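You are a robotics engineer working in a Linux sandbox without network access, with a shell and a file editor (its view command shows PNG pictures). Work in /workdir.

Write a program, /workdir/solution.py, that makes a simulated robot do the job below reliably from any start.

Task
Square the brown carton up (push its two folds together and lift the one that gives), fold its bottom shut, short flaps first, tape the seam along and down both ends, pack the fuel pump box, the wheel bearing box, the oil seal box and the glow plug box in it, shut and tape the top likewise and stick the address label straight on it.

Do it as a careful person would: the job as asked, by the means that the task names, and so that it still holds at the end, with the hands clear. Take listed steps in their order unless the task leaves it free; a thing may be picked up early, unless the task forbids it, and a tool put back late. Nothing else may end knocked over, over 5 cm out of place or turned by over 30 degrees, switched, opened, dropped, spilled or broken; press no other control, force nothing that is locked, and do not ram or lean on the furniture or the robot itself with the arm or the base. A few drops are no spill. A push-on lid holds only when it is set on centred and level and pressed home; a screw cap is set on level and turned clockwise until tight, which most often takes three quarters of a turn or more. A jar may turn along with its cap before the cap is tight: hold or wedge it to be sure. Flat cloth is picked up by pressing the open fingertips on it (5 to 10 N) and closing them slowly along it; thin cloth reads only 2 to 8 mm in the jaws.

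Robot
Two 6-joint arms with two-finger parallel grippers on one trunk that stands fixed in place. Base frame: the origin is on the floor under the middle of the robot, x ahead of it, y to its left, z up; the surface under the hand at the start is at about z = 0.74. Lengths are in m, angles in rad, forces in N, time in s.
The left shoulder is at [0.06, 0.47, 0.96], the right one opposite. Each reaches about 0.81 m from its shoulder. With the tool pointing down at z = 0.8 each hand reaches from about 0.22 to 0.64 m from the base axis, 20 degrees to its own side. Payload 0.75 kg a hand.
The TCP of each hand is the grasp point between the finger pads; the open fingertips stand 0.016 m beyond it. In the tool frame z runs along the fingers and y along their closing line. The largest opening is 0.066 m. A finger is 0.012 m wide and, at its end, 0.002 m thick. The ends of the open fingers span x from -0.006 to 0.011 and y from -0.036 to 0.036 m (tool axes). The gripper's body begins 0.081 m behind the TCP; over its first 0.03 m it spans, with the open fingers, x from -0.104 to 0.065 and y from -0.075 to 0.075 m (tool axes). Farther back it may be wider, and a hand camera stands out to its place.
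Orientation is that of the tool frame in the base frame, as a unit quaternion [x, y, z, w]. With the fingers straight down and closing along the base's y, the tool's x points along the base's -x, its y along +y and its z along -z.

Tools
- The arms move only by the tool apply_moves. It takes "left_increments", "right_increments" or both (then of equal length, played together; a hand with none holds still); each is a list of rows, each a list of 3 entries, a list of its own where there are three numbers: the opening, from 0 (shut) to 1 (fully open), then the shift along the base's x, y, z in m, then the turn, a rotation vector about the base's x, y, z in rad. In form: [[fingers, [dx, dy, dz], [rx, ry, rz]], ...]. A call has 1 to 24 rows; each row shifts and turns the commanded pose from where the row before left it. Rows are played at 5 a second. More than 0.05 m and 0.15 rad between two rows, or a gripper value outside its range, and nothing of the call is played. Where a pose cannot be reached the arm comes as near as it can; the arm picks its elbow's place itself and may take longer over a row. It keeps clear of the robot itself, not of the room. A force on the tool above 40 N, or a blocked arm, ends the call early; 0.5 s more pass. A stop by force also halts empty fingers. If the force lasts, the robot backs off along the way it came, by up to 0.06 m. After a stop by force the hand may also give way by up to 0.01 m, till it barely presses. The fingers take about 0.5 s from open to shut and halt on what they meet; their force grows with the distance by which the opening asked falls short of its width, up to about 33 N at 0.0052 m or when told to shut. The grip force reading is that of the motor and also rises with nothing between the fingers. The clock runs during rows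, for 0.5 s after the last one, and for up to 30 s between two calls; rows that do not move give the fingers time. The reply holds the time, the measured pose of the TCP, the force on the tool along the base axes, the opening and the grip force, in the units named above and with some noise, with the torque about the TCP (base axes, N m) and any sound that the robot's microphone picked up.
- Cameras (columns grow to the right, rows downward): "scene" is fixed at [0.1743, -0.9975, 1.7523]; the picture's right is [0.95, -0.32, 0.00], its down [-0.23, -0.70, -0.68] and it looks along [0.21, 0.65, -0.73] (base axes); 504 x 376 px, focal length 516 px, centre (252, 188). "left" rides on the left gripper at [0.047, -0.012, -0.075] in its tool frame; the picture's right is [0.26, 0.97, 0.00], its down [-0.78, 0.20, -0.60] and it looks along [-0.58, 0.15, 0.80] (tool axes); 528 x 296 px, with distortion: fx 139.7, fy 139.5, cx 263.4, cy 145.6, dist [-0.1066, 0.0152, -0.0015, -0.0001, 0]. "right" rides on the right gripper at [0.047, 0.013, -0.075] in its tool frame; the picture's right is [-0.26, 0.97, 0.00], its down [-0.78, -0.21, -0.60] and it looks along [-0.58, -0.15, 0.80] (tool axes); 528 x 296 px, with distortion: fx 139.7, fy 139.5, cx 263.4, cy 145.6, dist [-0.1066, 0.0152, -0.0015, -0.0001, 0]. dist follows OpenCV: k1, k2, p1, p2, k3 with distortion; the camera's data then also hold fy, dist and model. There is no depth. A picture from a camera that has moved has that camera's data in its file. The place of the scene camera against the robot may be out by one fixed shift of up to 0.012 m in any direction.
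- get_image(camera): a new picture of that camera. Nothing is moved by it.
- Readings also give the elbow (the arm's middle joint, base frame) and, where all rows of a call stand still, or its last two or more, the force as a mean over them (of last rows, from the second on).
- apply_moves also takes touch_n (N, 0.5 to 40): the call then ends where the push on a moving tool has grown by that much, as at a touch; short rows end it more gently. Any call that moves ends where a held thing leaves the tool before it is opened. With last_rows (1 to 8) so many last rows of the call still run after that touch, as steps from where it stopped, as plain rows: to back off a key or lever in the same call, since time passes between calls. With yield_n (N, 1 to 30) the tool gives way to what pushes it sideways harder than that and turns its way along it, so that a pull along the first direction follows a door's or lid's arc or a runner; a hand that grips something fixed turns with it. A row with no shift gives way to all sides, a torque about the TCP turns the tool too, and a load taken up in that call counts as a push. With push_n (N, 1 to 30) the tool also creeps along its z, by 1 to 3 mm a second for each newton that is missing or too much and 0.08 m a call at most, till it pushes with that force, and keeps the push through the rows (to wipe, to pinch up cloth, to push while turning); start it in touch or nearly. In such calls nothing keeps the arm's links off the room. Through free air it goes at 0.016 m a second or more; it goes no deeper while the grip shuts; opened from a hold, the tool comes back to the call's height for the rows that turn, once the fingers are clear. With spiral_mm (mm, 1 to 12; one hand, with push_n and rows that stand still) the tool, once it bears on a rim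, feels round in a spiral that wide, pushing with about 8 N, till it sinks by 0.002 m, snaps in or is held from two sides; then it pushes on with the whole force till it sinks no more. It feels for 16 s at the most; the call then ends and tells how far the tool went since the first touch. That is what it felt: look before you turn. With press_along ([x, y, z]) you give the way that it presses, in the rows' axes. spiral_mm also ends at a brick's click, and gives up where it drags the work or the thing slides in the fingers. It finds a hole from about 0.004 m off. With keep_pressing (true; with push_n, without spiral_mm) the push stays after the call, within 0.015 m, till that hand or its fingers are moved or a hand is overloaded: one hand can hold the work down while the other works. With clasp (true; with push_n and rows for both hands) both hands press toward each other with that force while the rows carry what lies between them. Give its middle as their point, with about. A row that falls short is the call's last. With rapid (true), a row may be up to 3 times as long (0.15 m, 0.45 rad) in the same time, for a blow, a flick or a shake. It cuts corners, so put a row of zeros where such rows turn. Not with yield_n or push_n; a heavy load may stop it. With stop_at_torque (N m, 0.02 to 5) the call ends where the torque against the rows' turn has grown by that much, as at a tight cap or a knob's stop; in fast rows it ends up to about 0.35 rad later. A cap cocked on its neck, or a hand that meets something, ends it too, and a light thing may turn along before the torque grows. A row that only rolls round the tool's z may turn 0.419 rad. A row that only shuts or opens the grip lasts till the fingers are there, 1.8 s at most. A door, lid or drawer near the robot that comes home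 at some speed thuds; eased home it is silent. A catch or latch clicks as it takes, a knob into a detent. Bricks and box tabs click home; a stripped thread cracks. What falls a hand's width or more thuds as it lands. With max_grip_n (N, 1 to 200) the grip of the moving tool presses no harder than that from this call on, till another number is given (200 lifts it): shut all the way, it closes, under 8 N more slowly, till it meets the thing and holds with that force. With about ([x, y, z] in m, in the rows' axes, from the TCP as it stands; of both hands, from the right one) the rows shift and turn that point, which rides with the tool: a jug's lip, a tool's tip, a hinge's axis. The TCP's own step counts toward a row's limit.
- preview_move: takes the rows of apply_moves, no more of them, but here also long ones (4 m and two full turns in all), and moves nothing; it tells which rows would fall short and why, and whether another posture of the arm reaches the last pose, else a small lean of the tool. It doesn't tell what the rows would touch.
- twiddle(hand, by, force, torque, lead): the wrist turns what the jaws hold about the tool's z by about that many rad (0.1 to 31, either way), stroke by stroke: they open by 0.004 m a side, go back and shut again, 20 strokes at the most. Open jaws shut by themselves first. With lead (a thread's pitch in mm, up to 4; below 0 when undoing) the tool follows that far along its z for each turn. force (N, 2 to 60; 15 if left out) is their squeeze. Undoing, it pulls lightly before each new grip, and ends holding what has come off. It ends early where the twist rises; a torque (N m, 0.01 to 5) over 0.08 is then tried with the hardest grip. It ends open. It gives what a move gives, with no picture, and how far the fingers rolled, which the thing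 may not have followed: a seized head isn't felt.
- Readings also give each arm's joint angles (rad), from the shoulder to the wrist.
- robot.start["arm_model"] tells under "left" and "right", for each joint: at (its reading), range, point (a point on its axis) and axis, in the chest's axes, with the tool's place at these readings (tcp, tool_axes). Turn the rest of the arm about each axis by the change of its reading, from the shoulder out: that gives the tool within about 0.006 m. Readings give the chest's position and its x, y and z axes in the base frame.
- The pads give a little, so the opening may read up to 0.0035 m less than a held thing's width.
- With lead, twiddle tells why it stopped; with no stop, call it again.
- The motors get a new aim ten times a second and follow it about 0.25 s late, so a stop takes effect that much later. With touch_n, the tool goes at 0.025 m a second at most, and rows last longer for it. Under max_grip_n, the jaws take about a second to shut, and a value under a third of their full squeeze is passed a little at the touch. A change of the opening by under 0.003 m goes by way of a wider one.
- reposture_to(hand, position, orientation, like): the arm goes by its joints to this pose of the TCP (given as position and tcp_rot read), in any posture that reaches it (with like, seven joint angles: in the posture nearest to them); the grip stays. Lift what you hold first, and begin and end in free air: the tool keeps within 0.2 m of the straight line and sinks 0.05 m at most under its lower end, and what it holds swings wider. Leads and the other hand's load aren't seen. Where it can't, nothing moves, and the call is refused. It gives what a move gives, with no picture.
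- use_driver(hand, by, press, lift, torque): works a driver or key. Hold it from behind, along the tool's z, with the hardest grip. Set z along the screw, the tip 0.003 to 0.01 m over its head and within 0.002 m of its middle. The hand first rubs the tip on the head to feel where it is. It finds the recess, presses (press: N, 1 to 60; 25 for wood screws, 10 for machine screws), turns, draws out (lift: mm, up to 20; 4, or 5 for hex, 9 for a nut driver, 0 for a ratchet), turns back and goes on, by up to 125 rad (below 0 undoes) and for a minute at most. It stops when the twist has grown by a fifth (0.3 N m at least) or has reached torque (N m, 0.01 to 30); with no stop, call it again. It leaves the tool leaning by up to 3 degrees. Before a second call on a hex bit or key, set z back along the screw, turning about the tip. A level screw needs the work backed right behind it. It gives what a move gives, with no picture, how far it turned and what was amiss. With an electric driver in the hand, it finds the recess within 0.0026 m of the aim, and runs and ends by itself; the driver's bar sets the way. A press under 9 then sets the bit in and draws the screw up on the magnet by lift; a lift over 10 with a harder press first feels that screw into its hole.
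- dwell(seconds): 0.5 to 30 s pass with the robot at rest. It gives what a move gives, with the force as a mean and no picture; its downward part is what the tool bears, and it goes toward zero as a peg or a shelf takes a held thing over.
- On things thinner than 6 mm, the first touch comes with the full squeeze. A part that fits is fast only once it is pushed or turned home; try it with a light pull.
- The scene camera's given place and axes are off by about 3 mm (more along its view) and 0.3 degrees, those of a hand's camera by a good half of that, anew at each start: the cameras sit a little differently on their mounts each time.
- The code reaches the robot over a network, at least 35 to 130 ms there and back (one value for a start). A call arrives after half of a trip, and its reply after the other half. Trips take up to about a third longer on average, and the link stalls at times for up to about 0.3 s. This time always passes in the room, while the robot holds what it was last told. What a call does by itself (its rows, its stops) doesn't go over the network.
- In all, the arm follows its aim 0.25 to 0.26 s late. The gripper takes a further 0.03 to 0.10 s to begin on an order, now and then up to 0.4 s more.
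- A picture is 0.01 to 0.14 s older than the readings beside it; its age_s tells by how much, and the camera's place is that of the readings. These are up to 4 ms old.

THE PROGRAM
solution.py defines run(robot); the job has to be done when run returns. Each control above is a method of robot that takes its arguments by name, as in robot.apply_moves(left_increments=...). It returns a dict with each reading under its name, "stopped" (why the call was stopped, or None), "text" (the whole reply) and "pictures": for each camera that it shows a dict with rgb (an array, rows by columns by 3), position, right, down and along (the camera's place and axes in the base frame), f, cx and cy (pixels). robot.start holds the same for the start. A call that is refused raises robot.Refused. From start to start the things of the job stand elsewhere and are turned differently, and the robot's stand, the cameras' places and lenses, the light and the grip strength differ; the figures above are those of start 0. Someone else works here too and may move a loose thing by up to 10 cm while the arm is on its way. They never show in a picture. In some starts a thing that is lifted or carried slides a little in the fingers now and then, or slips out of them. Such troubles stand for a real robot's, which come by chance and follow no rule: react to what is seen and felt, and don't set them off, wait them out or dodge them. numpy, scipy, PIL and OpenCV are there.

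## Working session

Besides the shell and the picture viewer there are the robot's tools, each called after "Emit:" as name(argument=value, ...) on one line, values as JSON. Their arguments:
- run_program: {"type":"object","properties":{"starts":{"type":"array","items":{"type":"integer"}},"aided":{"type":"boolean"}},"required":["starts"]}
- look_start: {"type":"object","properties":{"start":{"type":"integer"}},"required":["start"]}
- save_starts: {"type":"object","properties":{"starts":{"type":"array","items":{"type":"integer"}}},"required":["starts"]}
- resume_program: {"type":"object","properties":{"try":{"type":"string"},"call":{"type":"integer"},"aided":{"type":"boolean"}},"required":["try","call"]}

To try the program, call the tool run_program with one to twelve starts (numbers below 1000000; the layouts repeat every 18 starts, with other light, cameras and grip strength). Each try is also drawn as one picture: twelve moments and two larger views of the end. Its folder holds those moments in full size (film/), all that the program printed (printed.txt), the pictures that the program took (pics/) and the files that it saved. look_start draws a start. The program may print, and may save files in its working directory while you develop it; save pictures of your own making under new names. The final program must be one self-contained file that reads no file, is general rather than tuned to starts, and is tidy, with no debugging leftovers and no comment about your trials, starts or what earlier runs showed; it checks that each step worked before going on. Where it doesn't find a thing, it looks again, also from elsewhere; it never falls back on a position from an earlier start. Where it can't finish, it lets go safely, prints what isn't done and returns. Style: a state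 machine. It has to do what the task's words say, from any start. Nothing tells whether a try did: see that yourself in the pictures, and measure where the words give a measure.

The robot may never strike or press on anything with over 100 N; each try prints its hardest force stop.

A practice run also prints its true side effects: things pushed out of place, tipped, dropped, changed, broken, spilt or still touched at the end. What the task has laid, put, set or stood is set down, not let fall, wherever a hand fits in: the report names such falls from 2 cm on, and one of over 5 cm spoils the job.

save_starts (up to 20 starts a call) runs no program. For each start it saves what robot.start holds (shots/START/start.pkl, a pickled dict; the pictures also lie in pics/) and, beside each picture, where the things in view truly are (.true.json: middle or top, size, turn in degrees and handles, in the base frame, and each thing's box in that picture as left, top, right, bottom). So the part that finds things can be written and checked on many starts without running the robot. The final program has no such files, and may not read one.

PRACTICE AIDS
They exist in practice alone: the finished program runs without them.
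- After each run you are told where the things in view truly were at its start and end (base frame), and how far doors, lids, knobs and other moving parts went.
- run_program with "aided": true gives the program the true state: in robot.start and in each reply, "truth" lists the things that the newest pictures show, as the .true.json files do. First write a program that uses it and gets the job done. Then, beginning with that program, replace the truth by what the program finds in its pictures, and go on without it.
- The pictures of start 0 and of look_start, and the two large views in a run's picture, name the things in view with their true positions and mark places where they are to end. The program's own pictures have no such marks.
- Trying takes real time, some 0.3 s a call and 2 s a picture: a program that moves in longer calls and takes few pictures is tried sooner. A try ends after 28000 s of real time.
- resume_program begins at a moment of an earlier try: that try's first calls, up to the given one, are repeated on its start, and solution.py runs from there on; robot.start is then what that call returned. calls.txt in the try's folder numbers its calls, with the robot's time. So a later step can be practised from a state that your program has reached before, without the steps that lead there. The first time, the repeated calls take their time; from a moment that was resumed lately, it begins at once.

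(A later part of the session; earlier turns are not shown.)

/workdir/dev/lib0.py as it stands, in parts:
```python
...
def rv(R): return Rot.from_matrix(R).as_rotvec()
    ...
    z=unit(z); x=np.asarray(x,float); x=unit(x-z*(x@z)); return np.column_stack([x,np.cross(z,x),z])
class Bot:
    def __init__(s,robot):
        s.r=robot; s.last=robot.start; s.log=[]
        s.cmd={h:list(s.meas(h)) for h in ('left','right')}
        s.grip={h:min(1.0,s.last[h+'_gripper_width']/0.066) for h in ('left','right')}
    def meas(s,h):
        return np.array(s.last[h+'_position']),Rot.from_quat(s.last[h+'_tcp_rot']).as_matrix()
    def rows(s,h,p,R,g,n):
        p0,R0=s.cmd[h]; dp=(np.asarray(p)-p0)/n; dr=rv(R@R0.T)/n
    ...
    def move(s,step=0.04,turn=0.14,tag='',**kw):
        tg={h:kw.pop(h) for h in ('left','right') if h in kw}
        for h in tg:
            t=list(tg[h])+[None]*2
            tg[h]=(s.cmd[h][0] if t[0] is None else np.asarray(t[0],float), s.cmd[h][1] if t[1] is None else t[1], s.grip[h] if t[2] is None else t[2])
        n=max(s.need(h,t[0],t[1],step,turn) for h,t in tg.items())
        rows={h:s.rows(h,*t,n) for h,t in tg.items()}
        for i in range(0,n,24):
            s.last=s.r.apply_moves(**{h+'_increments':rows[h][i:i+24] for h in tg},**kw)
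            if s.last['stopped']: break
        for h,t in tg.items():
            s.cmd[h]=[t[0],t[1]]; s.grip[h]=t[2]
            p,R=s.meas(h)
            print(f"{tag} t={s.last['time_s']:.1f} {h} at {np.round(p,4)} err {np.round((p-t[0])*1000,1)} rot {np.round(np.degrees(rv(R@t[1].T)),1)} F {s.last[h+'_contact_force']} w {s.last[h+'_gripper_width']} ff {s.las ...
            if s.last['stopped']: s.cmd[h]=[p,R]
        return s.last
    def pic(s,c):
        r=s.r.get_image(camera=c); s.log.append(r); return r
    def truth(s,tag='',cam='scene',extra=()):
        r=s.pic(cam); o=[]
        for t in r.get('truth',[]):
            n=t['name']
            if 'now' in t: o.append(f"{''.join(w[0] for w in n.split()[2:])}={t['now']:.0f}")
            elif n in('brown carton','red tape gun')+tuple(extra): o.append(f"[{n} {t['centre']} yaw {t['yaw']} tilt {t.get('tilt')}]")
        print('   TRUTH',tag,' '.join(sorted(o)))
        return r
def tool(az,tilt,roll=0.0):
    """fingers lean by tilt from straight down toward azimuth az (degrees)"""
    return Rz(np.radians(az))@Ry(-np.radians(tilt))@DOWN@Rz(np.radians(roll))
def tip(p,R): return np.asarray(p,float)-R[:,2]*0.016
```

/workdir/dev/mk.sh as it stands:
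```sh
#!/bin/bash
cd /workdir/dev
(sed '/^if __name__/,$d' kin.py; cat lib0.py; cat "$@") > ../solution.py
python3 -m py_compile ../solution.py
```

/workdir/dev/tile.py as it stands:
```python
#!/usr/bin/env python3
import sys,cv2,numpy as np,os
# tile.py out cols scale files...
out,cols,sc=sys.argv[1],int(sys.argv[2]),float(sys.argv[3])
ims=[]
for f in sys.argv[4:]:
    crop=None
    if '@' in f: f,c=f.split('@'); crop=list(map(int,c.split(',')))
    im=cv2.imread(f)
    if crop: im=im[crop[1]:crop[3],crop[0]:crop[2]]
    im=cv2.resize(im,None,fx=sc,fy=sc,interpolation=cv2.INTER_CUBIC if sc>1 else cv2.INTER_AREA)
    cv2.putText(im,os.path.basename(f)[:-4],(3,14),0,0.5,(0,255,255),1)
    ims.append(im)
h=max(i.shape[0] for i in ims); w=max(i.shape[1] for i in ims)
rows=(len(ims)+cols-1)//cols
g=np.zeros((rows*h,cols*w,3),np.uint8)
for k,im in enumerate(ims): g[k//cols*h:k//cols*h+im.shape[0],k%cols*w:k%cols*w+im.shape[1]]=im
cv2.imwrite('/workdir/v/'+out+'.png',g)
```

Emit:
run_program(starts=[1], aided=true)

```text
start 1: the program ran to its end; ended at 29 s after 33 calls; force stops 0; side effects: sp carton left is still touched; picture: runs/003_start1/film.png
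truly, at the start (base frame, m): brown carton middle [0.425, -0.127, 0.742], turned -90.0 degrees; fuel pump box middle [0.378, 0.225, 0.76], turned -78.0 degrees; brown carton inside top [0.38, -0.127, 0.818], turned -90.0 degrees; wheel bearing box middle [0.574, 0.017, 0.752], turned 171.0 degrees; oil seal box middle [0.428, 0.103, 0.756], turned -112.0 degrees; glow plug box middle [0.301, 0.192, 0.754], turned -104.0 degrees; address label middle [0.56, 0.133, 0.815], turned -90.0 degrees; brown carton back wall middle [0.425, -0.277, 0.751], turned to 178.0 degrees (shut 90.0, open 0.0); brown carton back top flap middle [0.514, -0.277, 0.751], turned to 0.0 degrees (shut 90.0, open 0.0); brown carton back bottom flap middle [0.336, -0.277, 0.751], turned to 0.0 degrees (shut 90.0, open 0.0); brown carton front top flap middle [0.514, -0.127, 0.742], turned to 0.0 degrees (shut 90.0, open 0.0); brown carton left wall middle [0.425, -0.092, 0.748], turned to 2.0 degrees (shut 90.0, open 0.0); brown carton left top flap middle [0.51, -0.092, 0.748], turned to 0.0 degrees (shut 90.0, open 0.0); brown carton front bottom flap middle [0.336, -0.127, 0.742], turned to 0.0 degrees (shut 90.0, open 0.0); brown carton left bottom flap middle [0.34, -0.092, 0.748], turned to 0.0 degrees (shut 90.0, open 0.0); red tape gun middle [0.464, -0.543, 0.769], turned 10.0 degrees
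truly, at the end (base frame, m): brown carton middle [0.423, -0.122, 0.742], turned -89.0 degrees; fuel pump box middle [0.378, 0.225, 0.76], turned -78.0 degrees; brown carton inside top [0.379, -0.123, 0.818], turned -89.0 degrees; wheel bearing box middle [0.574, 0.017, 0.752], turned 171.0 degrees; oil seal box middle [0.428, 0.103, 0.756], turned -112.0 degrees; glow plug box middle [0.301, 0.192, 0.754], turned -104.0 degrees; address label middle [0.56, 0.133, 0.815], turned -90.0 degrees; brown carton left wall middle [0.423, -0.087, 0.748], turned to 2.0 degrees (shut 90.0, open 0.0); brown carton left top flap middle [0.508, -0.086, 0.748], turned to 0.0 degrees (shut 90.0, open 0.0); brown carton left bottom flap middle [0.338, -0.089, 0.748], turned to 0.0 degrees (shut 90.0, open 0.0); brown carton front top flap middle [0.512, -0.121, 0.742], turned to 0.0 degrees (shut 90.0, open 0.0); brown carton front bottom flap middle [0.335, -0.124, 0.742], turned to 0.0 degrees (shut 90.0, open 0.0); brown carton right wall middle [0.426, -0.308, 0.744], turned to 2.0 degrees (shut 90.0, open 0.0); brown carton back wall middle [0.426, -0.272, 0.751], turned to 178.0 degrees (shut 90.0, open 0.0); brown carton right bottom flap middle [0.341, -0.309, 0.744], turned to -0.1 degrees (shut 90.0, open 0.0); brown carton right top flap middle [0.511, -0.306, 0.744], turned to -0.1 degrees (shut 90.0, open 0.0)
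truly, parts that move: brown carton back wall turns from 90 (shut) to 0 (open) degrees: 178 at the start, 178 to 178 on the way, 178 at the end; brown carton back top flap turns from 90 (shut) to 0 (open) degrees: 0 at the start, 0 to 0.3 on the way, 0.3 at the end; brown carton back bottom flap turns from 90 (shut) to 0 (open) degrees: 0 at the start, 0 to 0.3 on the way, 0.3 at the end; brown carton front top flap turns from 90 (shut) to 0 (open) degrees: 0 at the start, 0 to 0 on the way, 0 at the end; brown carton left wall turns from 90 (shut) to 0 (open) degrees: 2 at the start, 2 to 2.1 on the way, 2 at the end; brown carton left top flap turns from 90 (shut) to 0 (open) degrees: 0 at the start, 0 to 0 on the way, 0 at the end; brown carton front bottom flap turns from 90 (shut) to 0 (open) degrees: 0 at the start, 0 to 0 on the way, 0 at the end; brown carton left bottom flap turns from 90 (shut) to 0 (open) degrees: 0 at the start, 0 to 0 on the way, 0 at the end
.5] F [1.0, -1.3, 4.5] w 0.0528 ff 0.1 
   TRUTH touch [brown carton [0.425, -0.125, 0.742] yaw -90.0 tilt 0] [red tape gun [0.464, -0.543, 0.769] yaw 10.0 tilt 0] bbf=0 btf=0 bw=178 ftf=0 lbf=0 ltf=0 lw=2 rw=2
 t=9.5 right at [ 0.4227 -0.3871  0.7648] err [-2.3 -5.7 -1.3] rot [ 1.1  2.1 -0.7] F [2.4, -3.2, -1.9] w 0.0528 ff 0.0 
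   TRUTH 4 [brown carton [0.423, -0.118, 0.742] yaw -89.0 tilt 0] bbf=0 btf=0 bw=178 fbf=0 ftf=0 lbf=0 ltf=0 lw=2 rw=2
 t=10.5 right at [ 0.4227 -0.3868  0.7786] err [-2.3 -7.1 -1.9] rot [ 0.9  2.2 -0.7] F [2.4, -2.4, -2.3] w 0.0528 ff 0.3 
   TRUTH 10 [brown carton [0.423, -0.118, 0.746] yaw -89.0 tilt 2] bbf=0 btf=0 bw=178 fbf=0 ftf=0 lbf=0 ltf=0 lw=2 rw=2
 t=11.7 right at [ 0.423  -0.3849  0.8016] err [ -2.  -11.5  -2.1] rot [ 0.7  2.2 -1.3] F [1.8, -4.8, -2.1] w 0.0528 ff 0.1 
   TRUTH 20 [brown carton [0.423, -0.119, 0.753] yaw -89.0 tilt 6] bbf=0 btf=0 bw=178 fbf=0 ftf=0 lbf=0 ltf=0 lw=2 rw=2
 t=13.1 right at [ 0.4252 -0.3802  0.8308] err [  0.2 -23.4  -4.9] rot [ 0.   2.1 -1.9] F [0.0, -10.7, -0.8] w 0.0528 ff 0.5 
   TRUTH 35 [brown carton [0.423, -0.118, 0.762] yaw -89.0 tilt 11] bbf=0 btf=0 bw=178 fbf=0 ftf=0 lbf=0 ltf=0 lw=2 rw=2
 t=14.5 right at [ 0.4197 -0.3333  0.8574] err [-5.3 -0.8 -4.8] rot [0.7 2.8 0.5] F [0.2, 0.2, -2.1] w 0.0528 ff 0.1 
   TRUTH 50 [brown carton [0.423, -0.121, 0.742] yaw -89.0 tilt 0] bbf=0 btf=0 bw=178 fbf=0 ftf=-0 lbf=0 ltf=0 lw=2 rw=2
 t=16.1 right at [ 0.4204 -0.2943  0.8809] err [-4.6 -3.3 -5.3] rot [0.6 2.9 0.1] F [0.2, 0.0, -2.4] w 0.0528 ff 0.1 
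   TRUTH 70 [brown carton [0.423, -0.121, 0.742] yaw -89.0 tilt 0] bbf=0 btf=0 bw=178 fbf=0 ftf=-0 lbf=0 ltf=0 lw=2 rw=2
 t=17.8 right at [ 0.4227 -0.2469  0.897 ] err [-2.3 -3.1  2.5] rot [0.7 1.8 0.1] F [-2.5, -0.9, 1.0] w 0.0528 ff 0.2 
   TRUTH 90 [brown carton [0.423, -0.122, 0.742] yaw -89.0 tilt 0] bbf=0 btf=0 bw=178 fbf=0 ftf=0 lbf=0 ltf=0 lw=2 rw=2
 t=19.2 right at [ 0.4223 -0.2121  0.8907] err [-2.7 -4.1  0.9] rot [0.6 1.9 0.2] F [-2.0, -2.0, 0.2] w 0.0528 ff 0.1 
   TRUTH 105 [brown carton [0.423, -0.122, 0.742] yaw -89.0 tilt 0] bbf=0 btf=0 bw=178 fbf=0 ftf=0 lbf=0 ltf=0 lw=2 rw=2
 t=23.1 right at [ 0.4243 -0.3606  0.9032] err [-0.7  3.2 -1.3] rot [1.  2.2 0.3] F [2.8, -0.4, -0.9] w 0.0528 ff 0.1 
   TRUTH released [brown carton [0.423, -0.122, 0.742] yaw -89.0 tilt 0] bbf=0 btf=0 bw=178 fbf=0 ftf=0 lbf=0 ltf=0 lw=2
   TRUTH later [brown carton [0.423, -0.122, 0.742] yaw -89.0 tilt 0] bbf=0 btf=0 bw=178 fbf=0 ftf=0 lbf=0 ltf=0 lw=2
```

```bash
cd /workdir; head -16 runs/003_start1/printed.txt | cut -c1-200; P=runs/003_start1/pics; ls $P/*.png | tr '\n' ' ' | sed "s#$P/##g"; dev/tile.py a 2 1.5 $(ls $P/*left.png | sed -n 2p) $(ls $P/*right.png | sed -n 2p) $(ls $P/*scene.png | sed -n 3p)@100,80,400,300 $(ls $P/*scene.png | sed -n 7p)@100,80,400,300
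```

```text
 t=3.0 left at [0.4182 0.0217 0.8395] err [-6.8  4.5 -3.6] rot [ 0.3  2.  -0.6] F [-3.3, 2.3, 0.8] w 0.0528 ff 0.0 
 t=3.0 right at [ 0.4227 -0.4235  0.8504] err [-2.3  0.3  5.9] rot [1.1 1.4 0.3] F [-2.1, -0.4, -0.1] w 0.0528 ff 0.1 
 t=3.9 left at [0.421  0.0187 0.7849] err [-4.   1.5  1.8] rot [-0.2  1.4 -0.6] F [1.0, -0.9, 1.2] w 0.0528 ff 0.1 
 t=3.9 right at [ 0.4255 -0.4232  0.7934] err [0.5 0.6 8.9] rot [1.3 1.1 0.2] F [0.6, 0.1, 0.6] w 0.0528 ff 0.1 
   TRUTH above [red tape gun [0.464, -0.543, 0.769] yaw 10.0 tilt 0] bbf=0 btf=0 bw=178 fbf=0 lbf=0 ltf=0 lw=2
 t=4.7 left at [0.4199 0.0193 0.7679] err [-5.1  2.1 -0.2] rot [-0.2  1.5 -0.8] F [-1.0, 0.9, 1.2] w 0.0528 ff 0.0 
 t=4.7 right at [ 0.4245 -0.4229  0.7773] err [-0.5  0.9  7.8] rot [1.3 1.  0.1] F [0.9, -0.4, 1.1] w 0.0528 ff 0.1 
 t=5.5 left at [0.4211 0.0189 0.7666] err [-3.9  1.7  8.5] rot [-0.7  1.7 -0.5] F [-6.1, 9.0, 13.8] w 0.0536 ff 2.5 
 t=5.5 right at [ 0.424  -0.4228  0.7669] err [-1.   1.   7.4] rot [1.3 1.1 0.2] F [0.5, -0.3, 1.5] w 0.0528 ff 0.1 
 t=6.2 left at [0.4216 0.0188 0.7666] err [-3.4  1.6 13.5] rot [-1.   1.8 -0.6] F [-9.6, 13.9, 22.4] w 0.0544 ff 3.9 
 t=6.2 right at [ 0.4235 -0.4227  0.762 ] err [-1.5  1.1  7.5] rot [1.2 1.2 0.3] F [0.1, 0.3, 1.9] w 0.0528 ff 0.1 
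 t=7.0 left at [0.4221 0.0186 0.7666] err [-2.9  1.4 18.5] rot [-1.3  1.8 -0.7] F [-12.0, 17.2, 26.7] w 0.0544 ff 4.3 
 t=7.0 right at [ 0.4235 -0.4226  0.759 ] err [-1.5  1.2  9.5] rot [1.4 1.2 0.2] F [-2.6, -1.8, 9.4] w 0.0532 ff 1.8 
 t=8.5 left at [0.4382 0.0058 0.7669] err [13.2 15.6 13.8] rot [-0.9  1.3  0.9] F [-5.9, 17.3, 21.5] w 0.0536 ff 2.4 
 t=8.5 right at [ 0.4242 -0.396   0.7591] err [-0.8 -2.2  4.6] rot [1.3 1.2 0.5] F [1.0, -1.3, 4.5] w 0.0528 ff 0.1 
   TRUTH touch [brown carton [0.425, -0.125, 0.742] yaw -90.0 tilt 0] [red tape gun [0.464, -0.543, 0.769] yaw 10.0 tilt 0] bbf=0 btf=0 bw=178 ftf=0 lbf=0 ltf=0 lw=2 rw=2
000_left.png 000_right.png 000_scene.png 003_scene.png 008_left.png 009_right.png 011_scene.png 013_scene.png 015_scene.png 017_scene.png 019_scene.png 021_scene.png 023_scene.png 025_scene.png 027_scene.png 028_left.png 029_right.png 031_scene.png 034_scene.png 
```

View /workdir/v/a.png

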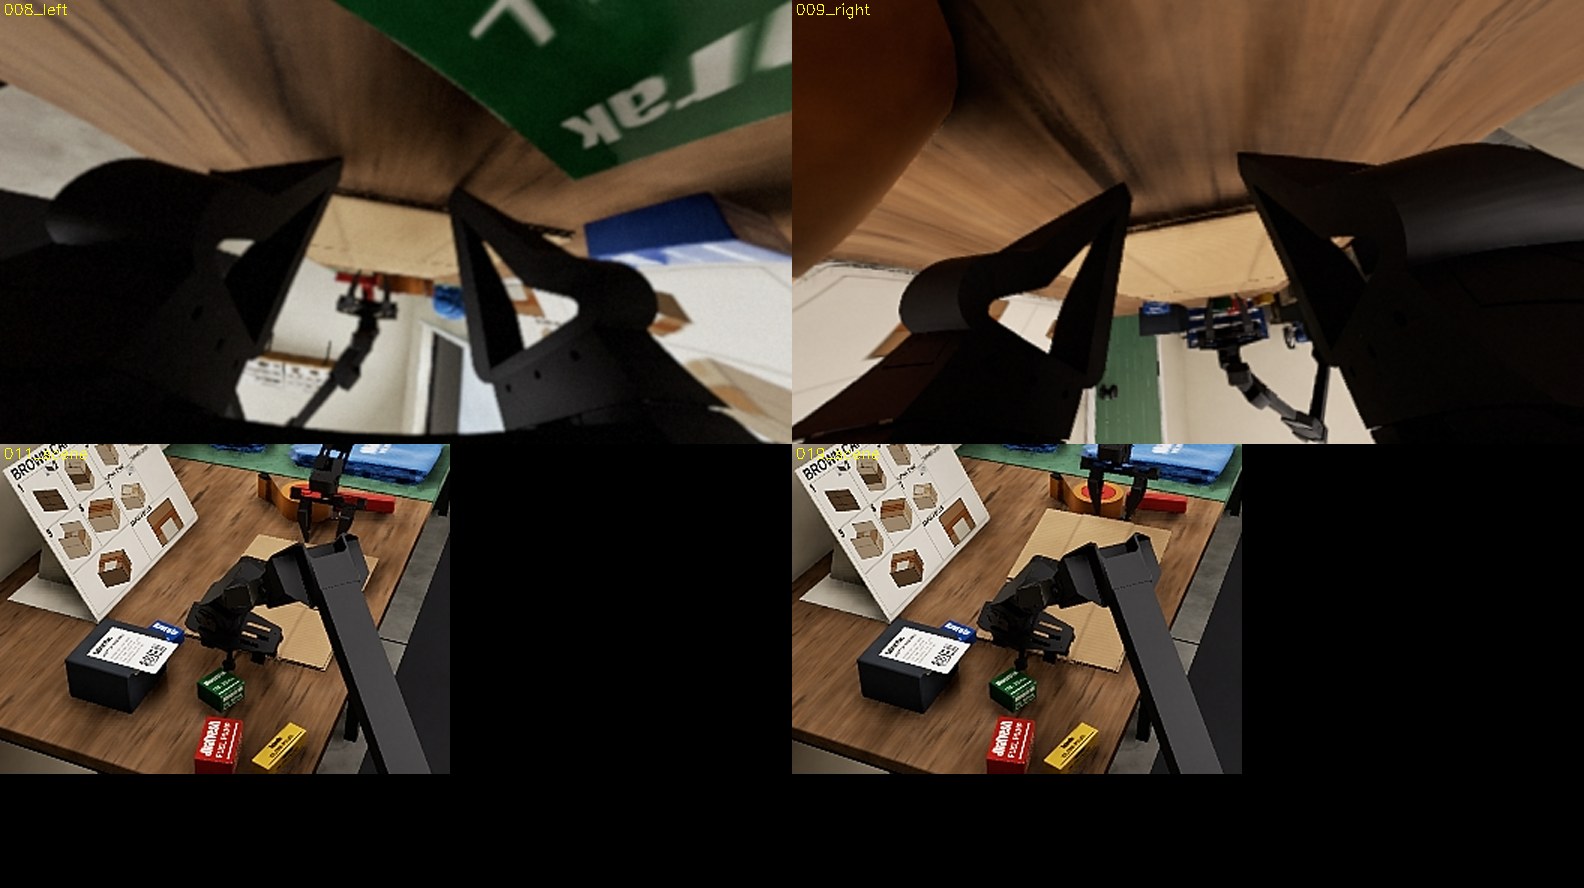

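```bash
cd /workdir/dev && python3 - <<'EOF'
s=open('lib0.py').read()
s=s.replace('''print(f"{tag} t={s.last['time_s']:.1f} {h} at {np.round(p,4)} err {np.round((p-t[0])*1000,1)} rot {np.round(np.degrees(rv(R@t[1].T)),1)} F {s.last[h+'_contact_force']} w {s.last[h+'_gripper_width']} ff {s.last[h+'_finger_force']} {s.last['stopped'] or ''}")''',
'''print(f"{tag} #{s.n} {h[0]} at {fm(p*1000)} err {fm((p-t[0])*1000)} rot {fm(np.degrees(rv(R@t[1].T)))} F {fm(s.last[h+'_contact_force'])} w {s.last[h+'_gripper_width']*1000:.1f} {s.last['stopped'] or ''}")''')
s=s.replace("s.r=robot; s.last=robot.start; s.log=[]","s.r=robot; s.last=robot.start; s.log=[]; s.n=0")
s=s.replace("            if s.last['stopped']: break","            s.n+=1\n            if s.last['stopped']: break")
s=s.replace("r=s.r.get_image(camera=c);","r=s.r.get_image(camera=c); s.n+=1;")
s=s.replace("class Bot:","def fm(v,d=0): return '('+','.join(f'{x:.{d}f}' for x in v)+')'\nclass Bot:")
s=s.replace("('brown carton','red tape gun')","('brown carton',)")
open('lib0.py','w').write(s)
EOF
cat > e2.py <<'EOF'
def run(robot):
    import os
    try: print(os.getcwd(), os.listdir('/workdir/runs'))
    except Exception as e: print(e)
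    b=Bot(robot)
    x=0.425; yA=-0.017; yB=yA-0.22; yC=yB-0.15
    RL=tool(-90,30); RR=tool(90,20)
    b.move(left=(tip([x,yA+0.025,0.83],RL),RL,0.8),right=(tip([x,yC-0.03,0.83],RR),RR,0.8))
    b.move(left=(tip([x,yA+0.025,0.756],RL),),right=(tip([x,yC-0.03,0.739],RR),))
    b.move(left=(tip([x,yA-0.008,0.756],RL),),right=(tip([x,yC-0.0,0.739],RR),),step=0.01)
    for d in (0.015,0.03,0.045,0.06,0.075):
        b.move(left=(tip([x,yA-0.008-d*0.3,0.756],RL),),right=(tip([x,yC+d,0.742],RR),),step=0.01)
        b.truth(d)
    b.pic('left'); b.pic('right')
    print('.'*1900)
EOF
./mk.sh e2.py
```

```text
(no output)
```

Emit:
run_program(starts=[1], aided=true)

```text
start 1: the program ran to its end; ended at 12 s after 15 calls; force stops 0; side effects: sp carton right is still touched; sp carton back is still touched; sp carton left bottom is still touched; picture: runs/004_start1/film.png
truly, at the start (base frame, m): brown carton middle [0.425, -0.127, 0.742], turned -90.0 degrees; fuel pump box middle [0.378, 0.225, 0.76], turned -78.0 degrees; brown carton inside top [0.38, -0.127, 0.818], turned -90.0 degrees; wheel bearing box middle [0.574, 0.017, 0.752], turned 171.0 degrees; oil seal box middle [0.428, 0.103, 0.756], turned -112.0 degrees; glow plug box middle [0.301, 0.192, 0.754], turned -104.0 degrees; address label middle [0.56, 0.133, 0.815], turned -90.0 degrees; brown carton back wall middle [0.425, -0.277, 0.751], turned to 178.0 degrees (shut 90.0, open 0.0); brown carton back top flap middle [0.514, -0.277, 0.751], turned to 0.0 degrees (shut 90.0, open 0.0); brown carton back bottom flap middle [0.336, -0.277, 0.751], turned to 0.0 degrees (shut 90.0, open 0.0); brown carton front top flap middle [0.514, -0.127, 0.742], turned to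 0.0 degrees (shut 90.0, open 0.0); brown carton left wall middle [0.425, -0.092, 0.748], turned to 2.0 degrees (shut 90.0, open 0.0); brown carton left top flap middle [0.51, -0.092, 0.748], turned to 0.0 degrees (shut 90.0, open 0.0); brown carton front bottom flap middle [0.336, -0.127, 0.742], turned to 0.0 degrees (shut 90.0, open 0.0); brown carton left bottom flap middle [0.34, -0.092, 0.748], turned to 0.0 degrees (shut 90.0, open 0.0); red tape gun middle [0.464, -0.543, 0.769], turned 10.0 degrees
truly, at the end (base frame, m): brown carton middle [0.449, -0.084, 0.742], turned -93.0 degrees; fuel pump box middle [0.378, 0.225, 0.76], turned -78.0 degrees; brown carton inside top [0.404, -0.081, 0.819], turned -93.0 degrees; wheel bearing box middle [0.58, 0.045, 0.752], turned 180.0 degrees; oil seal box middle [0.428, 0.103, 0.756], turned -112.0 degrees; glow plug box middle [0.301, 0.192, 0.754], turned -104.0 degrees; address label middle [0.56, 0.133, 0.815], turned -90.0 degrees; brown carton left wall middle [0.451, -0.049, 0.748], turned to 2.0 degrees (shut 90.0, open 0.0); brown carton left bottom flap middle [0.366, -0.044, 0.749], turned to -0.1 degrees (shut 90.0, open 0.0); brown carton right wall middle [0.438, -0.269, 0.745], turned to 2.0 degrees (shut 90.0, open 0.0); brown carton front bottom flap middle [0.36, -0.079, 0.742], turned to 0.5 degrees (shut 90.0, open 0.0); brown carton left top flap middle [0.535, -0.054, 0.748], turned to 0.1 degrees (shut 90.0, open 0.0); brown carton back wall middle [0.44, -0.234, 0.752], turned to 178.0 degrees (shut 90.0, open 0.0); brown carton right bottom flap middle [0.353, -0.264, 0.745], turned to -0.0 degrees (shut 90.0, open 0.0); brown carton right top flap middle [0.523, -0.274, 0.745], turned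 to -0.0 degrees (shut 90.0, open 0.0); brown carton front top flap middle [0.537, -0.089, 0.742], turned to -0.0 degrees (shut 90.0, open 0.0)
truly, parts that move: brown carton back wall turns from 90 (shut) to 0 (open) degrees: 178 at the start, 178 to 178 on the way, 178 at the end; brown carton back top flap turns from 90 (shut) to 0 (open) degrees: 0 at the start, 0 to 0 on the way, 0 at the end; brown carton back bottom flap turns from 90 (shut) to 0 (open) degrees: 0 at the start, 0 to 0 on the way, 0 at the end; brown carton front top flap turns from 90 (shut) to 0 (open) degrees: 0 at the start, 0 to 0 on the way, -0 at the end; brown carton left wall turns from 90 (shut) to 0 (open) degrees: 2 at the start, 2 to 2 on the way, 2 at the end; brown carton left top flap turns from 90 (shut) to 0 (open) degrees: 0 at the start, 0 to 0.1 on the way, 0.1 at the end; brown carton front bottom flap turns from 90 (shut) to 0 (open) degrees: 0 at the start, 0 to 0.5 on the way, 0.5 at the end; brown carton left bottom flap turns from 90 (shut) to 0 (open) degrees: 0 at the start, -0.1 to 0 on the way, -0.1 at the end
anded pose is now the measured one
 #10 r at (434,-390,759) err (9,-58,2) rot (-1,1,-4) F (-1,0,3) w 53.2 stopped in row 2 (right hand): the arm was blocked (hand on something outside); the commanded pose is now the measured one
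   TRUTH 0.06 [brown carton [0.441, -0.124, 0.742] yaw -91.0 tilt 0] bbf=0 btf=0 bw=178 fbf=0 lbf=0 ltf=0 lw=2
 #12 l at (436,-32,776) err (11,8,6) rot (-0,-1,1) F (-2,4,2) w 52.8 
 #12 r at (433,-350,759) err (8,-33,2) rot (-1,-0,-2) F (-4,-18,14) w 53.2 
   TRUTH 0.075 [brown carton [0.449, -0.084, 0.742] yaw -93.0 tilt 0] bbf=0 btf=0 bw=178 fbf=0 lbf=-0 ltf=0 lw=2
............................................................................................................................................................................................................................................................................................................................................................................................................................................................................................................................................................................................................................................................................................................................................................................................................................................................................................................................................................................................................................................................................................................................................................................................................................................................................................................................................................................................................................................................................................................................................................................................................................................................................................................................................................................................................................................................................................................................................................................
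```

```bash
cd /workdir; grep -v '^\.\.\.' runs/004_start1/printed.txt; cat runs/004_start1/calls.txt | tail -4
```

```text
/workdir/runs/004_start1 ['004_start1', '002_start1', '003_start1']
 #1 l at (418,21,841) err (-7,5,-3) rot (0,2,-1) F (-4,2,1) w 52.8 
 #1 r at (426,-421,852) err (1,1,7) rot (1,1,0) F (-0,-0,0) w 52.8 
 #2 l at (420,18,770) err (-5,2,0) rot (0,1,-1) F (1,-1,1) w 52.8 
 #2 r at (425,-420,762) err (0,2,8) rot (1,1,0) F (0,0,1) w 52.8 
 #3 l at (425,-7,768) err (0,10,-2) rot (0,2,-0) F (-4,7,4) w 53.2 
 #3 r at (426,-397,760) err (1,-5,6) rot (1,1,-0) F (-0,-3,1) w 52.8 
 #4 l at (427,-8,768) err (2,13,-2) rot (1,2,-0) F (-5,10,6) w 52.8 
 #4 r at (427,-396,760) err (2,-18,2) rot (1,1,-2) F (0,-9,-0) w 52.8 
   TRUTH 0.015 [brown carton [0.428, -0.129, 0.742] yaw -90.0 tilt 0] bbf=0 btf=0 bw=178 fbf=0 ftf=0 lbf=0 ltf=0 lw=2
 #6 l at (431,-8,768) err (6,18,-2) rot (1,2,-0) F (-8,17,12) w 52.8 
 #6 r at (429,-395,759) err (4,-32,2) rot (0,1,-3) F (-1,-16,0) w 52.8 
   TRUTH 0.03 [brown carton [0.431, -0.129, 0.742] yaw -90.0 tilt 0] bbf=0 btf=0 bw=178 fbf=0 ftf=0 lbf=0 ltf=0 lw=2
 #8 l at (437,-6,768) err (12,24,-2) rot (1,2,-0) F (-10,22,14) w 54.0 
 #8 r at (430,-393,759) err (6,-46,2) rot (-1,1,-4) F (-2,-23,3) w 52.8 
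   TRUTH 0.045 [brown carton [0.435, -0.127, 0.742] yaw -91.0 tilt 0] bbf=0 btf=0 bw=178 fbf=0 lbf=0 ltf=0 lw=2
 #10 l at (443,-3,768) err (18,32,-2) rot (2,2,0) F (-1,3,4) w 53.2 stopped in row 2 (right hand): the arm was blocked (hand on something outside); the commanded pose is now the measured one
 #10 r at (434,-390,759) err (9,-58,2) rot (-1,1,-4) F (-1,0,3) w 53.2 stopped in row 2 (right hand): the arm was blocked (hand on something outside); the commanded pose is now the measured one
   TRUTH 0.06 [brown carton [0.441, -0.124, 0.742] yaw -91.0 tilt 0] bbf=0 btf=0 bw=178 fbf=0 lbf=0 ltf=0 lw=2
 #12 l at (436,-32,776) err (11,8,6) rot (-0,-1,1) F (-2,4,2) w 52.8 
 #12 r at (433,-350,759) err (8,-33,2) rot (-1,-0,-2) F (-4,-18,14) w 53.2 
   TRUTH 0.075 [brown carton [0.449, -0.084, 0.742] yaw -93.0 tilt 0] bbf=0 btf=0 bw=178 fbf=0 lbf=-0 ltf=0 lw=2
12 12.0 s apply_moves
13 12.0 s get_image
14 12.2 s get_image
15 12.2 s get_image
```

```bash
cd /workdir/dev && cat > e2.py <<'EOF'
def run(robot):
    b=Bot(robot)
    x=0.425; yA=-0.017; yB=yA-0.22; yC=yB-0.15
    R=tool(0,20)
    b.move(right=([0.33,-0.19,0.80],R,1)); b.pic('right')
    b.move(right=([0.33,-0.38,0.80],R,1)); b.pic('right')
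    R=tool(0,0)
    b.move(right=([0.37,-0.17,0.79],R,1)); b.pic('right')
    RL=tool(-90,25); RR=tool(90,0)
    b.move(left=(tip([x,yA+0.025,0.83],RL),RL,0.0),right=(tip([x,yC-0.03,0.83],RR),RR,0.0))
    b.move(left=(tip([x,yA+0.025,0.755],RL),),right=(tip([x,yC-0.03,0.736],RR),))
    b.move(left=(tip([x,yA-0.016,0.755],RL),),right=(tip([x,yC+0.035,0.736],RR),),step=0.01)
    for d in (0.008,0.016,0.024,0.035,0.05,0.065):
        b.move(right=(tip([x,yC+0.04+d*0.15,0.738+d],RR),),step=0.005)
        b.truth(d)
    b.pic('left'); b.pic('right')
EOF
./mk.sh e2.py
```

```text
(no output)
```

Emit:
run_program(starts=[1], aided=true)

```text
start 1: the program ran to its end; ended at 19 s after 23 calls; force stops 0; side effects: sp carton back is still touched; sp carton left is still touched; picture: runs/005_start1/film.png
truly, at the start (base frame, m): brown carton middle [0.425, -0.127, 0.742], turned -90.0 degrees; fuel pump box middle [0.378, 0.225, 0.76], turned -78.0 degrees; brown carton inside top [0.38, -0.127, 0.818], turned -90.0 degrees; wheel bearing box middle [0.574, 0.017, 0.752], turned 171.0 degrees; oil seal box middle [0.428, 0.103, 0.756], turned -112.0 degrees; glow plug box middle [0.301, 0.192, 0.754], turned -104.0 degrees; address label middle [0.56, 0.133, 0.815], turned -90.0 degrees; brown carton back wall middle [0.425, -0.277, 0.751], turned to 178.0 degrees (shut 90.0, open 0.0); brown carton back top flap middle [0.514, -0.277, 0.751], turned to 0.0 degrees (shut 90.0, open 0.0); brown carton back bottom flap middle [0.336, -0.277, 0.751], turned to 0.0 degrees (shut 90.0, open 0.0); brown carton front top flap middle [0.514, -0.127, 0.742], turned to 0.0 degrees (shut 90.0, open 0.0); brown carton left wall middle [0.425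, -0.092, 0.748], turned to 2.0 degrees (shut 90.0, open 0.0); brown carton left top flap middle [0.51, -0.092, 0.748], turned to 0.0 degrees (shut 90.0, open 0.0); brown carton front bottom flap middle [0.336, -0.127, 0.742], turned to 0.0 degrees (shut 90.0, open 0.0); brown carton left bottom flap middle [0.34, -0.092, 0.748], turned to 0.0 degrees (shut 90.0, open 0.0); red tape gun middle [0.464, -0.543, 0.769], turned 10.0 degrees
truly, at the end (base frame, m): brown carton middle [0.436, -0.116, 0.759], turned -92.0 degrees; fuel pump box middle [0.378, 0.225, 0.76], turned -78.0 degrees; wheel bearing box middle [0.574, 0.017, 0.752], turned 171.0 degrees; oil seal box middle [0.428, 0.103, 0.756], turned -112.0 degrees; glow plug box middle [0.301, 0.192, 0.754], turned -104.0 degrees; address label middle [0.56, 0.133, 0.815], turned -90.0 degrees; brown carton left wall middle [0.437, -0.081, 0.759], turned to 2.0 degrees (shut 90.0, open 0.0); brown carton right wall middle [0.431, -0.299, 0.79], turned to 2.0 degrees (shut 90.0, open 0.0); brown carton left bottom flap middle [0.353, -0.078, 0.759], turned to 0.0 degrees (shut 90.0, open 0.0); brown carton right bottom flap middle [0.346, -0.296, 0.79], turned to -0.0 degrees (shut 90.0, open 0.0); brown carton back wall middle [0.432, -0.263, 0.791], turned to 178.0 degrees (shut 90.0, open 0.0); brown carton left top flap middle [0.522, -0.083, 0.759], turned to 0.0 degrees (shut 90.0, open 0.0); brown carton right top flap middle [0.516, -0.301, 0.79], turned to -0.0 degrees (shut 90.0, open 0.0); brown carton front bottom flap middle [0.348, -0.114, 0.759], turned to 0.1 degrees (shut 90.0, open 0.0); brown carton back bottom flap middle [0.343, -0.261, 0.791], turned to 0.0 degrees (shut 90.0, open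 0.0); brown carton front top flap middle [0.525, -0.119, 0.759], turned to 0.0 degrees (shut 90.0, open 0.0)
truly, parts that move: brown carton back wall turns from 90 (shut) to 0 (open) degrees: 178 at the start, 178 to 178 on the way, 178 at the end; brown carton back top flap turns from 90 (shut) to 0 (open) degrees: 0 at the start, 0 to 0 on the way, 0 at the end; brown carton back bottom flap turns from 90 (shut) to 0 (open) degrees: 0 at the start, 0 to 0 on the way, 0 at the end; brown carton front top flap turns from 90 (shut) to 0 (open) degrees: 0 at the start, 0 to 0 on the way, 0 at the end; brown carton left wall turns from 90 (shut) to 0 (open) degrees: 2 at the start, 2 to 2 on the way, 2 at the end; brown carton left top flap turns from 90 (shut) to 0 (open) degrees: 0 at the start, 0 to 0 on the way, 0 at the end; brown carton front bottom flap turns from 90 (shut) to 0 (open) degrees: 0 at the start, 0 to 0.1 on the way, 0.1 at the end; brown carton left bottom flap turns from 90 (shut) to 0 (open) degrees: 0 at the start, 0 to 0 on the way, 0 at the end
 #1 r at (329,-190,807) err (-1,0,7) rot (1,-1,0) F (0,0,2) w 66.0 
 #3 r at (330,-378,804) err (0,2,4) rot (0,-0,0) F (1,1,-1) w 66.0 
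 #5 r at (369,-178,793) err (-1,-8,3) rot (-0,-1,-0) F (-2,-2,0) w 66.0 
 #7 l at (419,18,842) err (-6,3,-3) rot (1,2,-0) F (-2,1,0) w 0.0 
 #7 r at (420,-416,844) err (-5,1,-2) rot (1,3,0) F (0,0,-1) w 0.0 
 #8 l at (421,16,771) err (-4,1,2) rot (-0,1,-1) F (-0,-1,2) w 0.0 
 #8 r at (426,-415,762) err (1,2,9) rot (1,1,0) F (0,0,2) w 0.0 
 #9 l at (435,-4,769) err (10,22,-0) rot (1,2,1) F (-7,17,10) w 0.0 
 #9 r at (426,-386,757) err (1,-35,5) rot (-0,2,-3) F (-4,-16,6) w 0.0 
 #10 r at (423,-385,758) err (-2,-39,-4) rot (-1,3,-3) F (-0,-17,-2) w 0.0 
   TRUTH 0.008 [brown carton [0.434, -0.119, 0.742] yaw -92.0 tilt 0] bbf=0 btf=0 bw=178 fbf=0 ftf=0 lbf=0 ltf=0 lw=2
 #12 r at (422,-384,763) err (-3,-40,-7) rot (-1,4,-3) F (-1,-18,-2) w 0.0 
   TRUTH 0.016 [brown carton [0.434, -0.118, 0.743] yaw -92.0 tilt 1] bbf=0 btf=0 bw=178 fbf=0 ftf=0 lbf=0 ltf=0 lw=2
 #14 r at (422,-384,771) err (-3,-40,-7) rot (-1,4,-3) F (-1,-17,-2) w 0.0 
   TRUTH 0.024 [brown carton [0.434, -0.118, 0.746] yaw -92.0 tilt 2] bbf=0 btf=0 bw=178 fbf=0 ftf=0 lbf=0 ltf=0 lw=2
 #16 r at (423,-382,783) err (-2,-41,-6) rot (-1,4,-3) F (-0,-17,-1) w 0.0 
   TRUTH 0.035 [brown carton [0.435, -0.118, 0.749] yaw -92.0 tilt 4] bbf=0 btf=0 bw=178 fbf=0 ftf=0 lbf=0 ltf=0 lw=2
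 #18 r at (425,-380,798) err (-0,-41,-6) rot (-1,3,-3) F (-1,-18,-1) w 0.0 
   TRUTH 0.05 [brown carton [0.436, -0.117, 0.754] yaw -92.0 tilt 6] bbf=0 btf=0 bw=178 fbf=0 ftf=0 lbf=0 ltf=0 lw=2
 #20 r at (426,-378,814) err (1,-41,-5) rot (-1,3,-3) F (-0,-18,-0) w 0.0 
   TRUTH 0.065 [brown carton [0.436, -0.116, 0.758] yaw -92.0 tilt 9] bbf=0 btf=0 bw=178 fbf=0 ftf=0 lbf=0 ltf=0 lw=2
```

```bash
cd /workdir; P=runs/005_start1/pics; dev/tile.py a 2 1.5 $(ls $P/*right.png | sed -n 2,5p)
```

```text
(no output)
```

View /workdir/v/a.png

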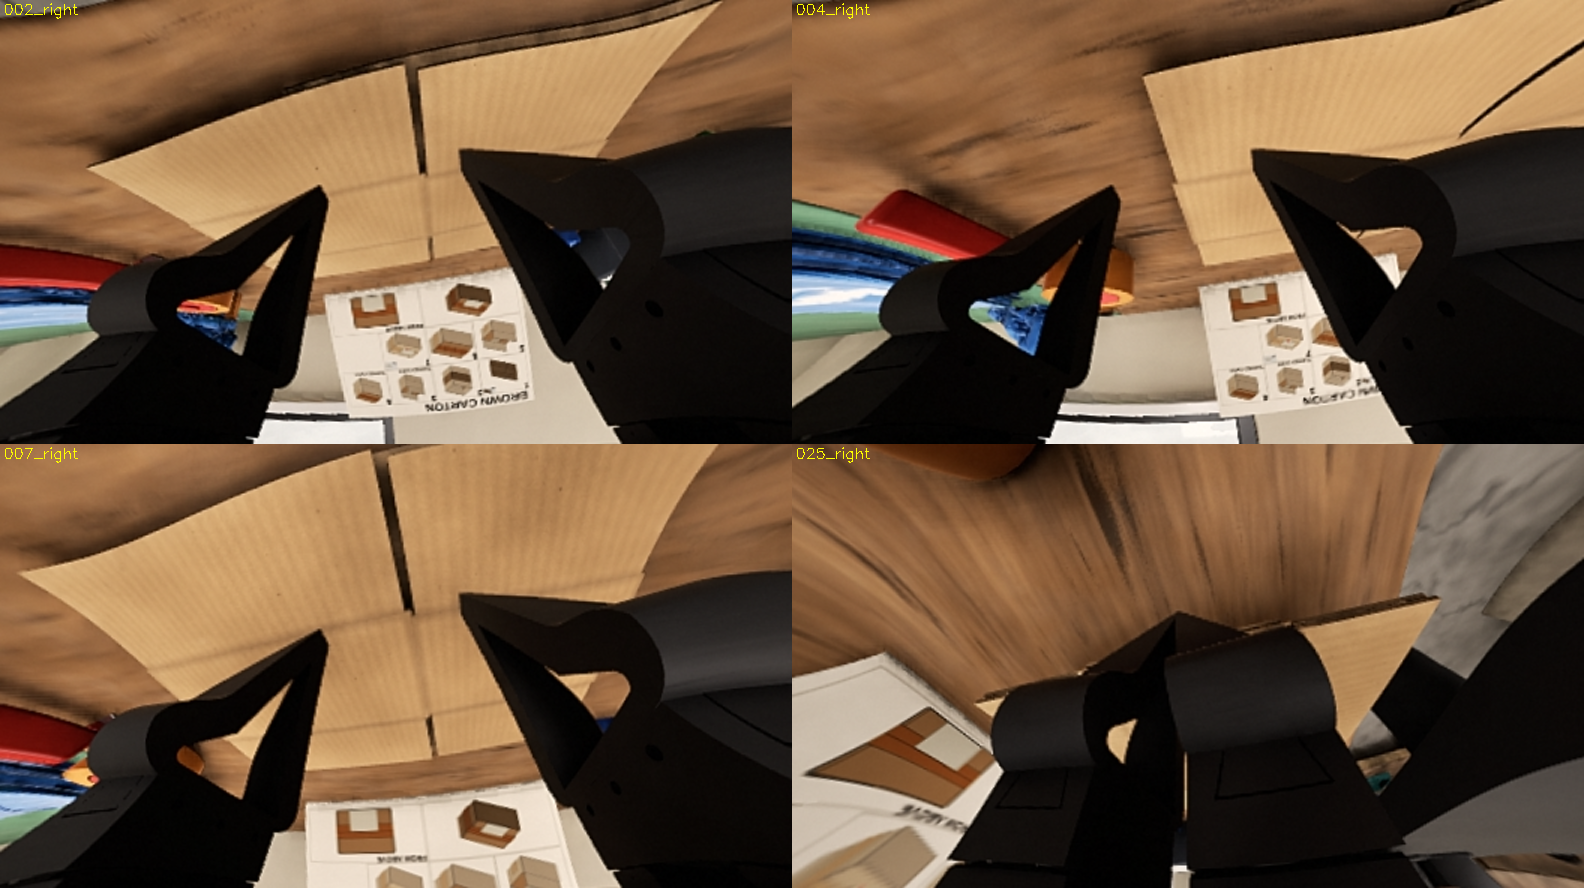

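```bash
cd /workdir/dev && cat >> lib0.py <<'EOF'
def feel(b,h,step=0.002,lim=4.0):
    """go down till the table is met; returns read z"""
    for i in range(20):
        p0=b.meas(h)[0]
        b.move(**{h:(b.cmd[h][0]-[0,0,0.004],)},tag='feel') if False else None
        b.quiet=True; b.move(**{h:(b.cmd[h][0]-[0,0,0.004],)}); b.quiet=False
        if b.last[h+'_contact_force'][2]>lim+2: break
    print('feel',h,b.meas(h)[0],b.last[h+'_contact_force'])
    return b.meas(h)[0][2]
def settle(b,h,p,n=4,tol=0.0007,axes=(0,1,2)):
    for i in range(n):
        e=np.asarray(p)-b.meas(h)[0]; m=np.zeros(3); m[list(axes)]=1; e*=m
        if np.abs(e).max()<tol: break
        b.quiet=True; b.move(**{h:(b.cmd[h][0]+e,)}); b.quiet=False
    print('settle',h,i,fm((b.meas(h)[0]-p)*1000,1))
EOF
sed -i 's/^            print(f"{tag} #/            if not s.quiet: print(f"{tag} #/; s/s.log=\[\]; s.n=0/s.log=[]; s.n=0; s.quiet=False/' lib0.py
cat > e2.py <<'EOF'
def run(robot):
    b=Bot(robot)
    x=0.425; yA=-0.017; yB=yA-0.22; yC=yB-0.15
    RL=tool(-90,35,90); RR=tool(90,28,90)
    b.move(left=(tip([x,yA+0.015,0.83],RL),RL,0.0),right=(tip([x,yC-0.02,0.83],RR),RR,0.0))
    b.move(left=(tip([x,yA+0.015,0.76],RL),),right=(tip([x,yC-0.02,0.75],RR),))
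    zl=feel(b,'left'); zr=feel(b,'right')
    pl=tip([x,yA+0.006,0],RL); pl[2]=zl+0.0005
    b.move(left=(b.cmd['left'][0]+[0,0,0.004],))
    settle(b,'left',pl,n=6)
    b.pic('left')
    for dz in (0.007,0.009,0.005):
        pr=tip([x,yC-0.008,0],RR); pr[2]=zr+dz
        settle(b,'right',pr,n=6)
        b.pic('right')
        c0=b.cmd['right'][0].copy(); l0=b.cmd['left'][0].copy()
        for d in (0.02,0.035,0.05):
            b.move(right=(c0+[0,d,0],),left=(l0+[-d*0.15,-d*0.3,0],),step=0.005)
            r=b.truth(d)
            if any(t['name'].endswith('left wall') and t['now']>3 for t in r['truth']): break
        else:
            b.move(right=(c0,),left=(l0,)); continue
        break
    b.pic('left'); b.pic('right')
EOF
./mk.sh e2.py
```

```text
(no output)
```

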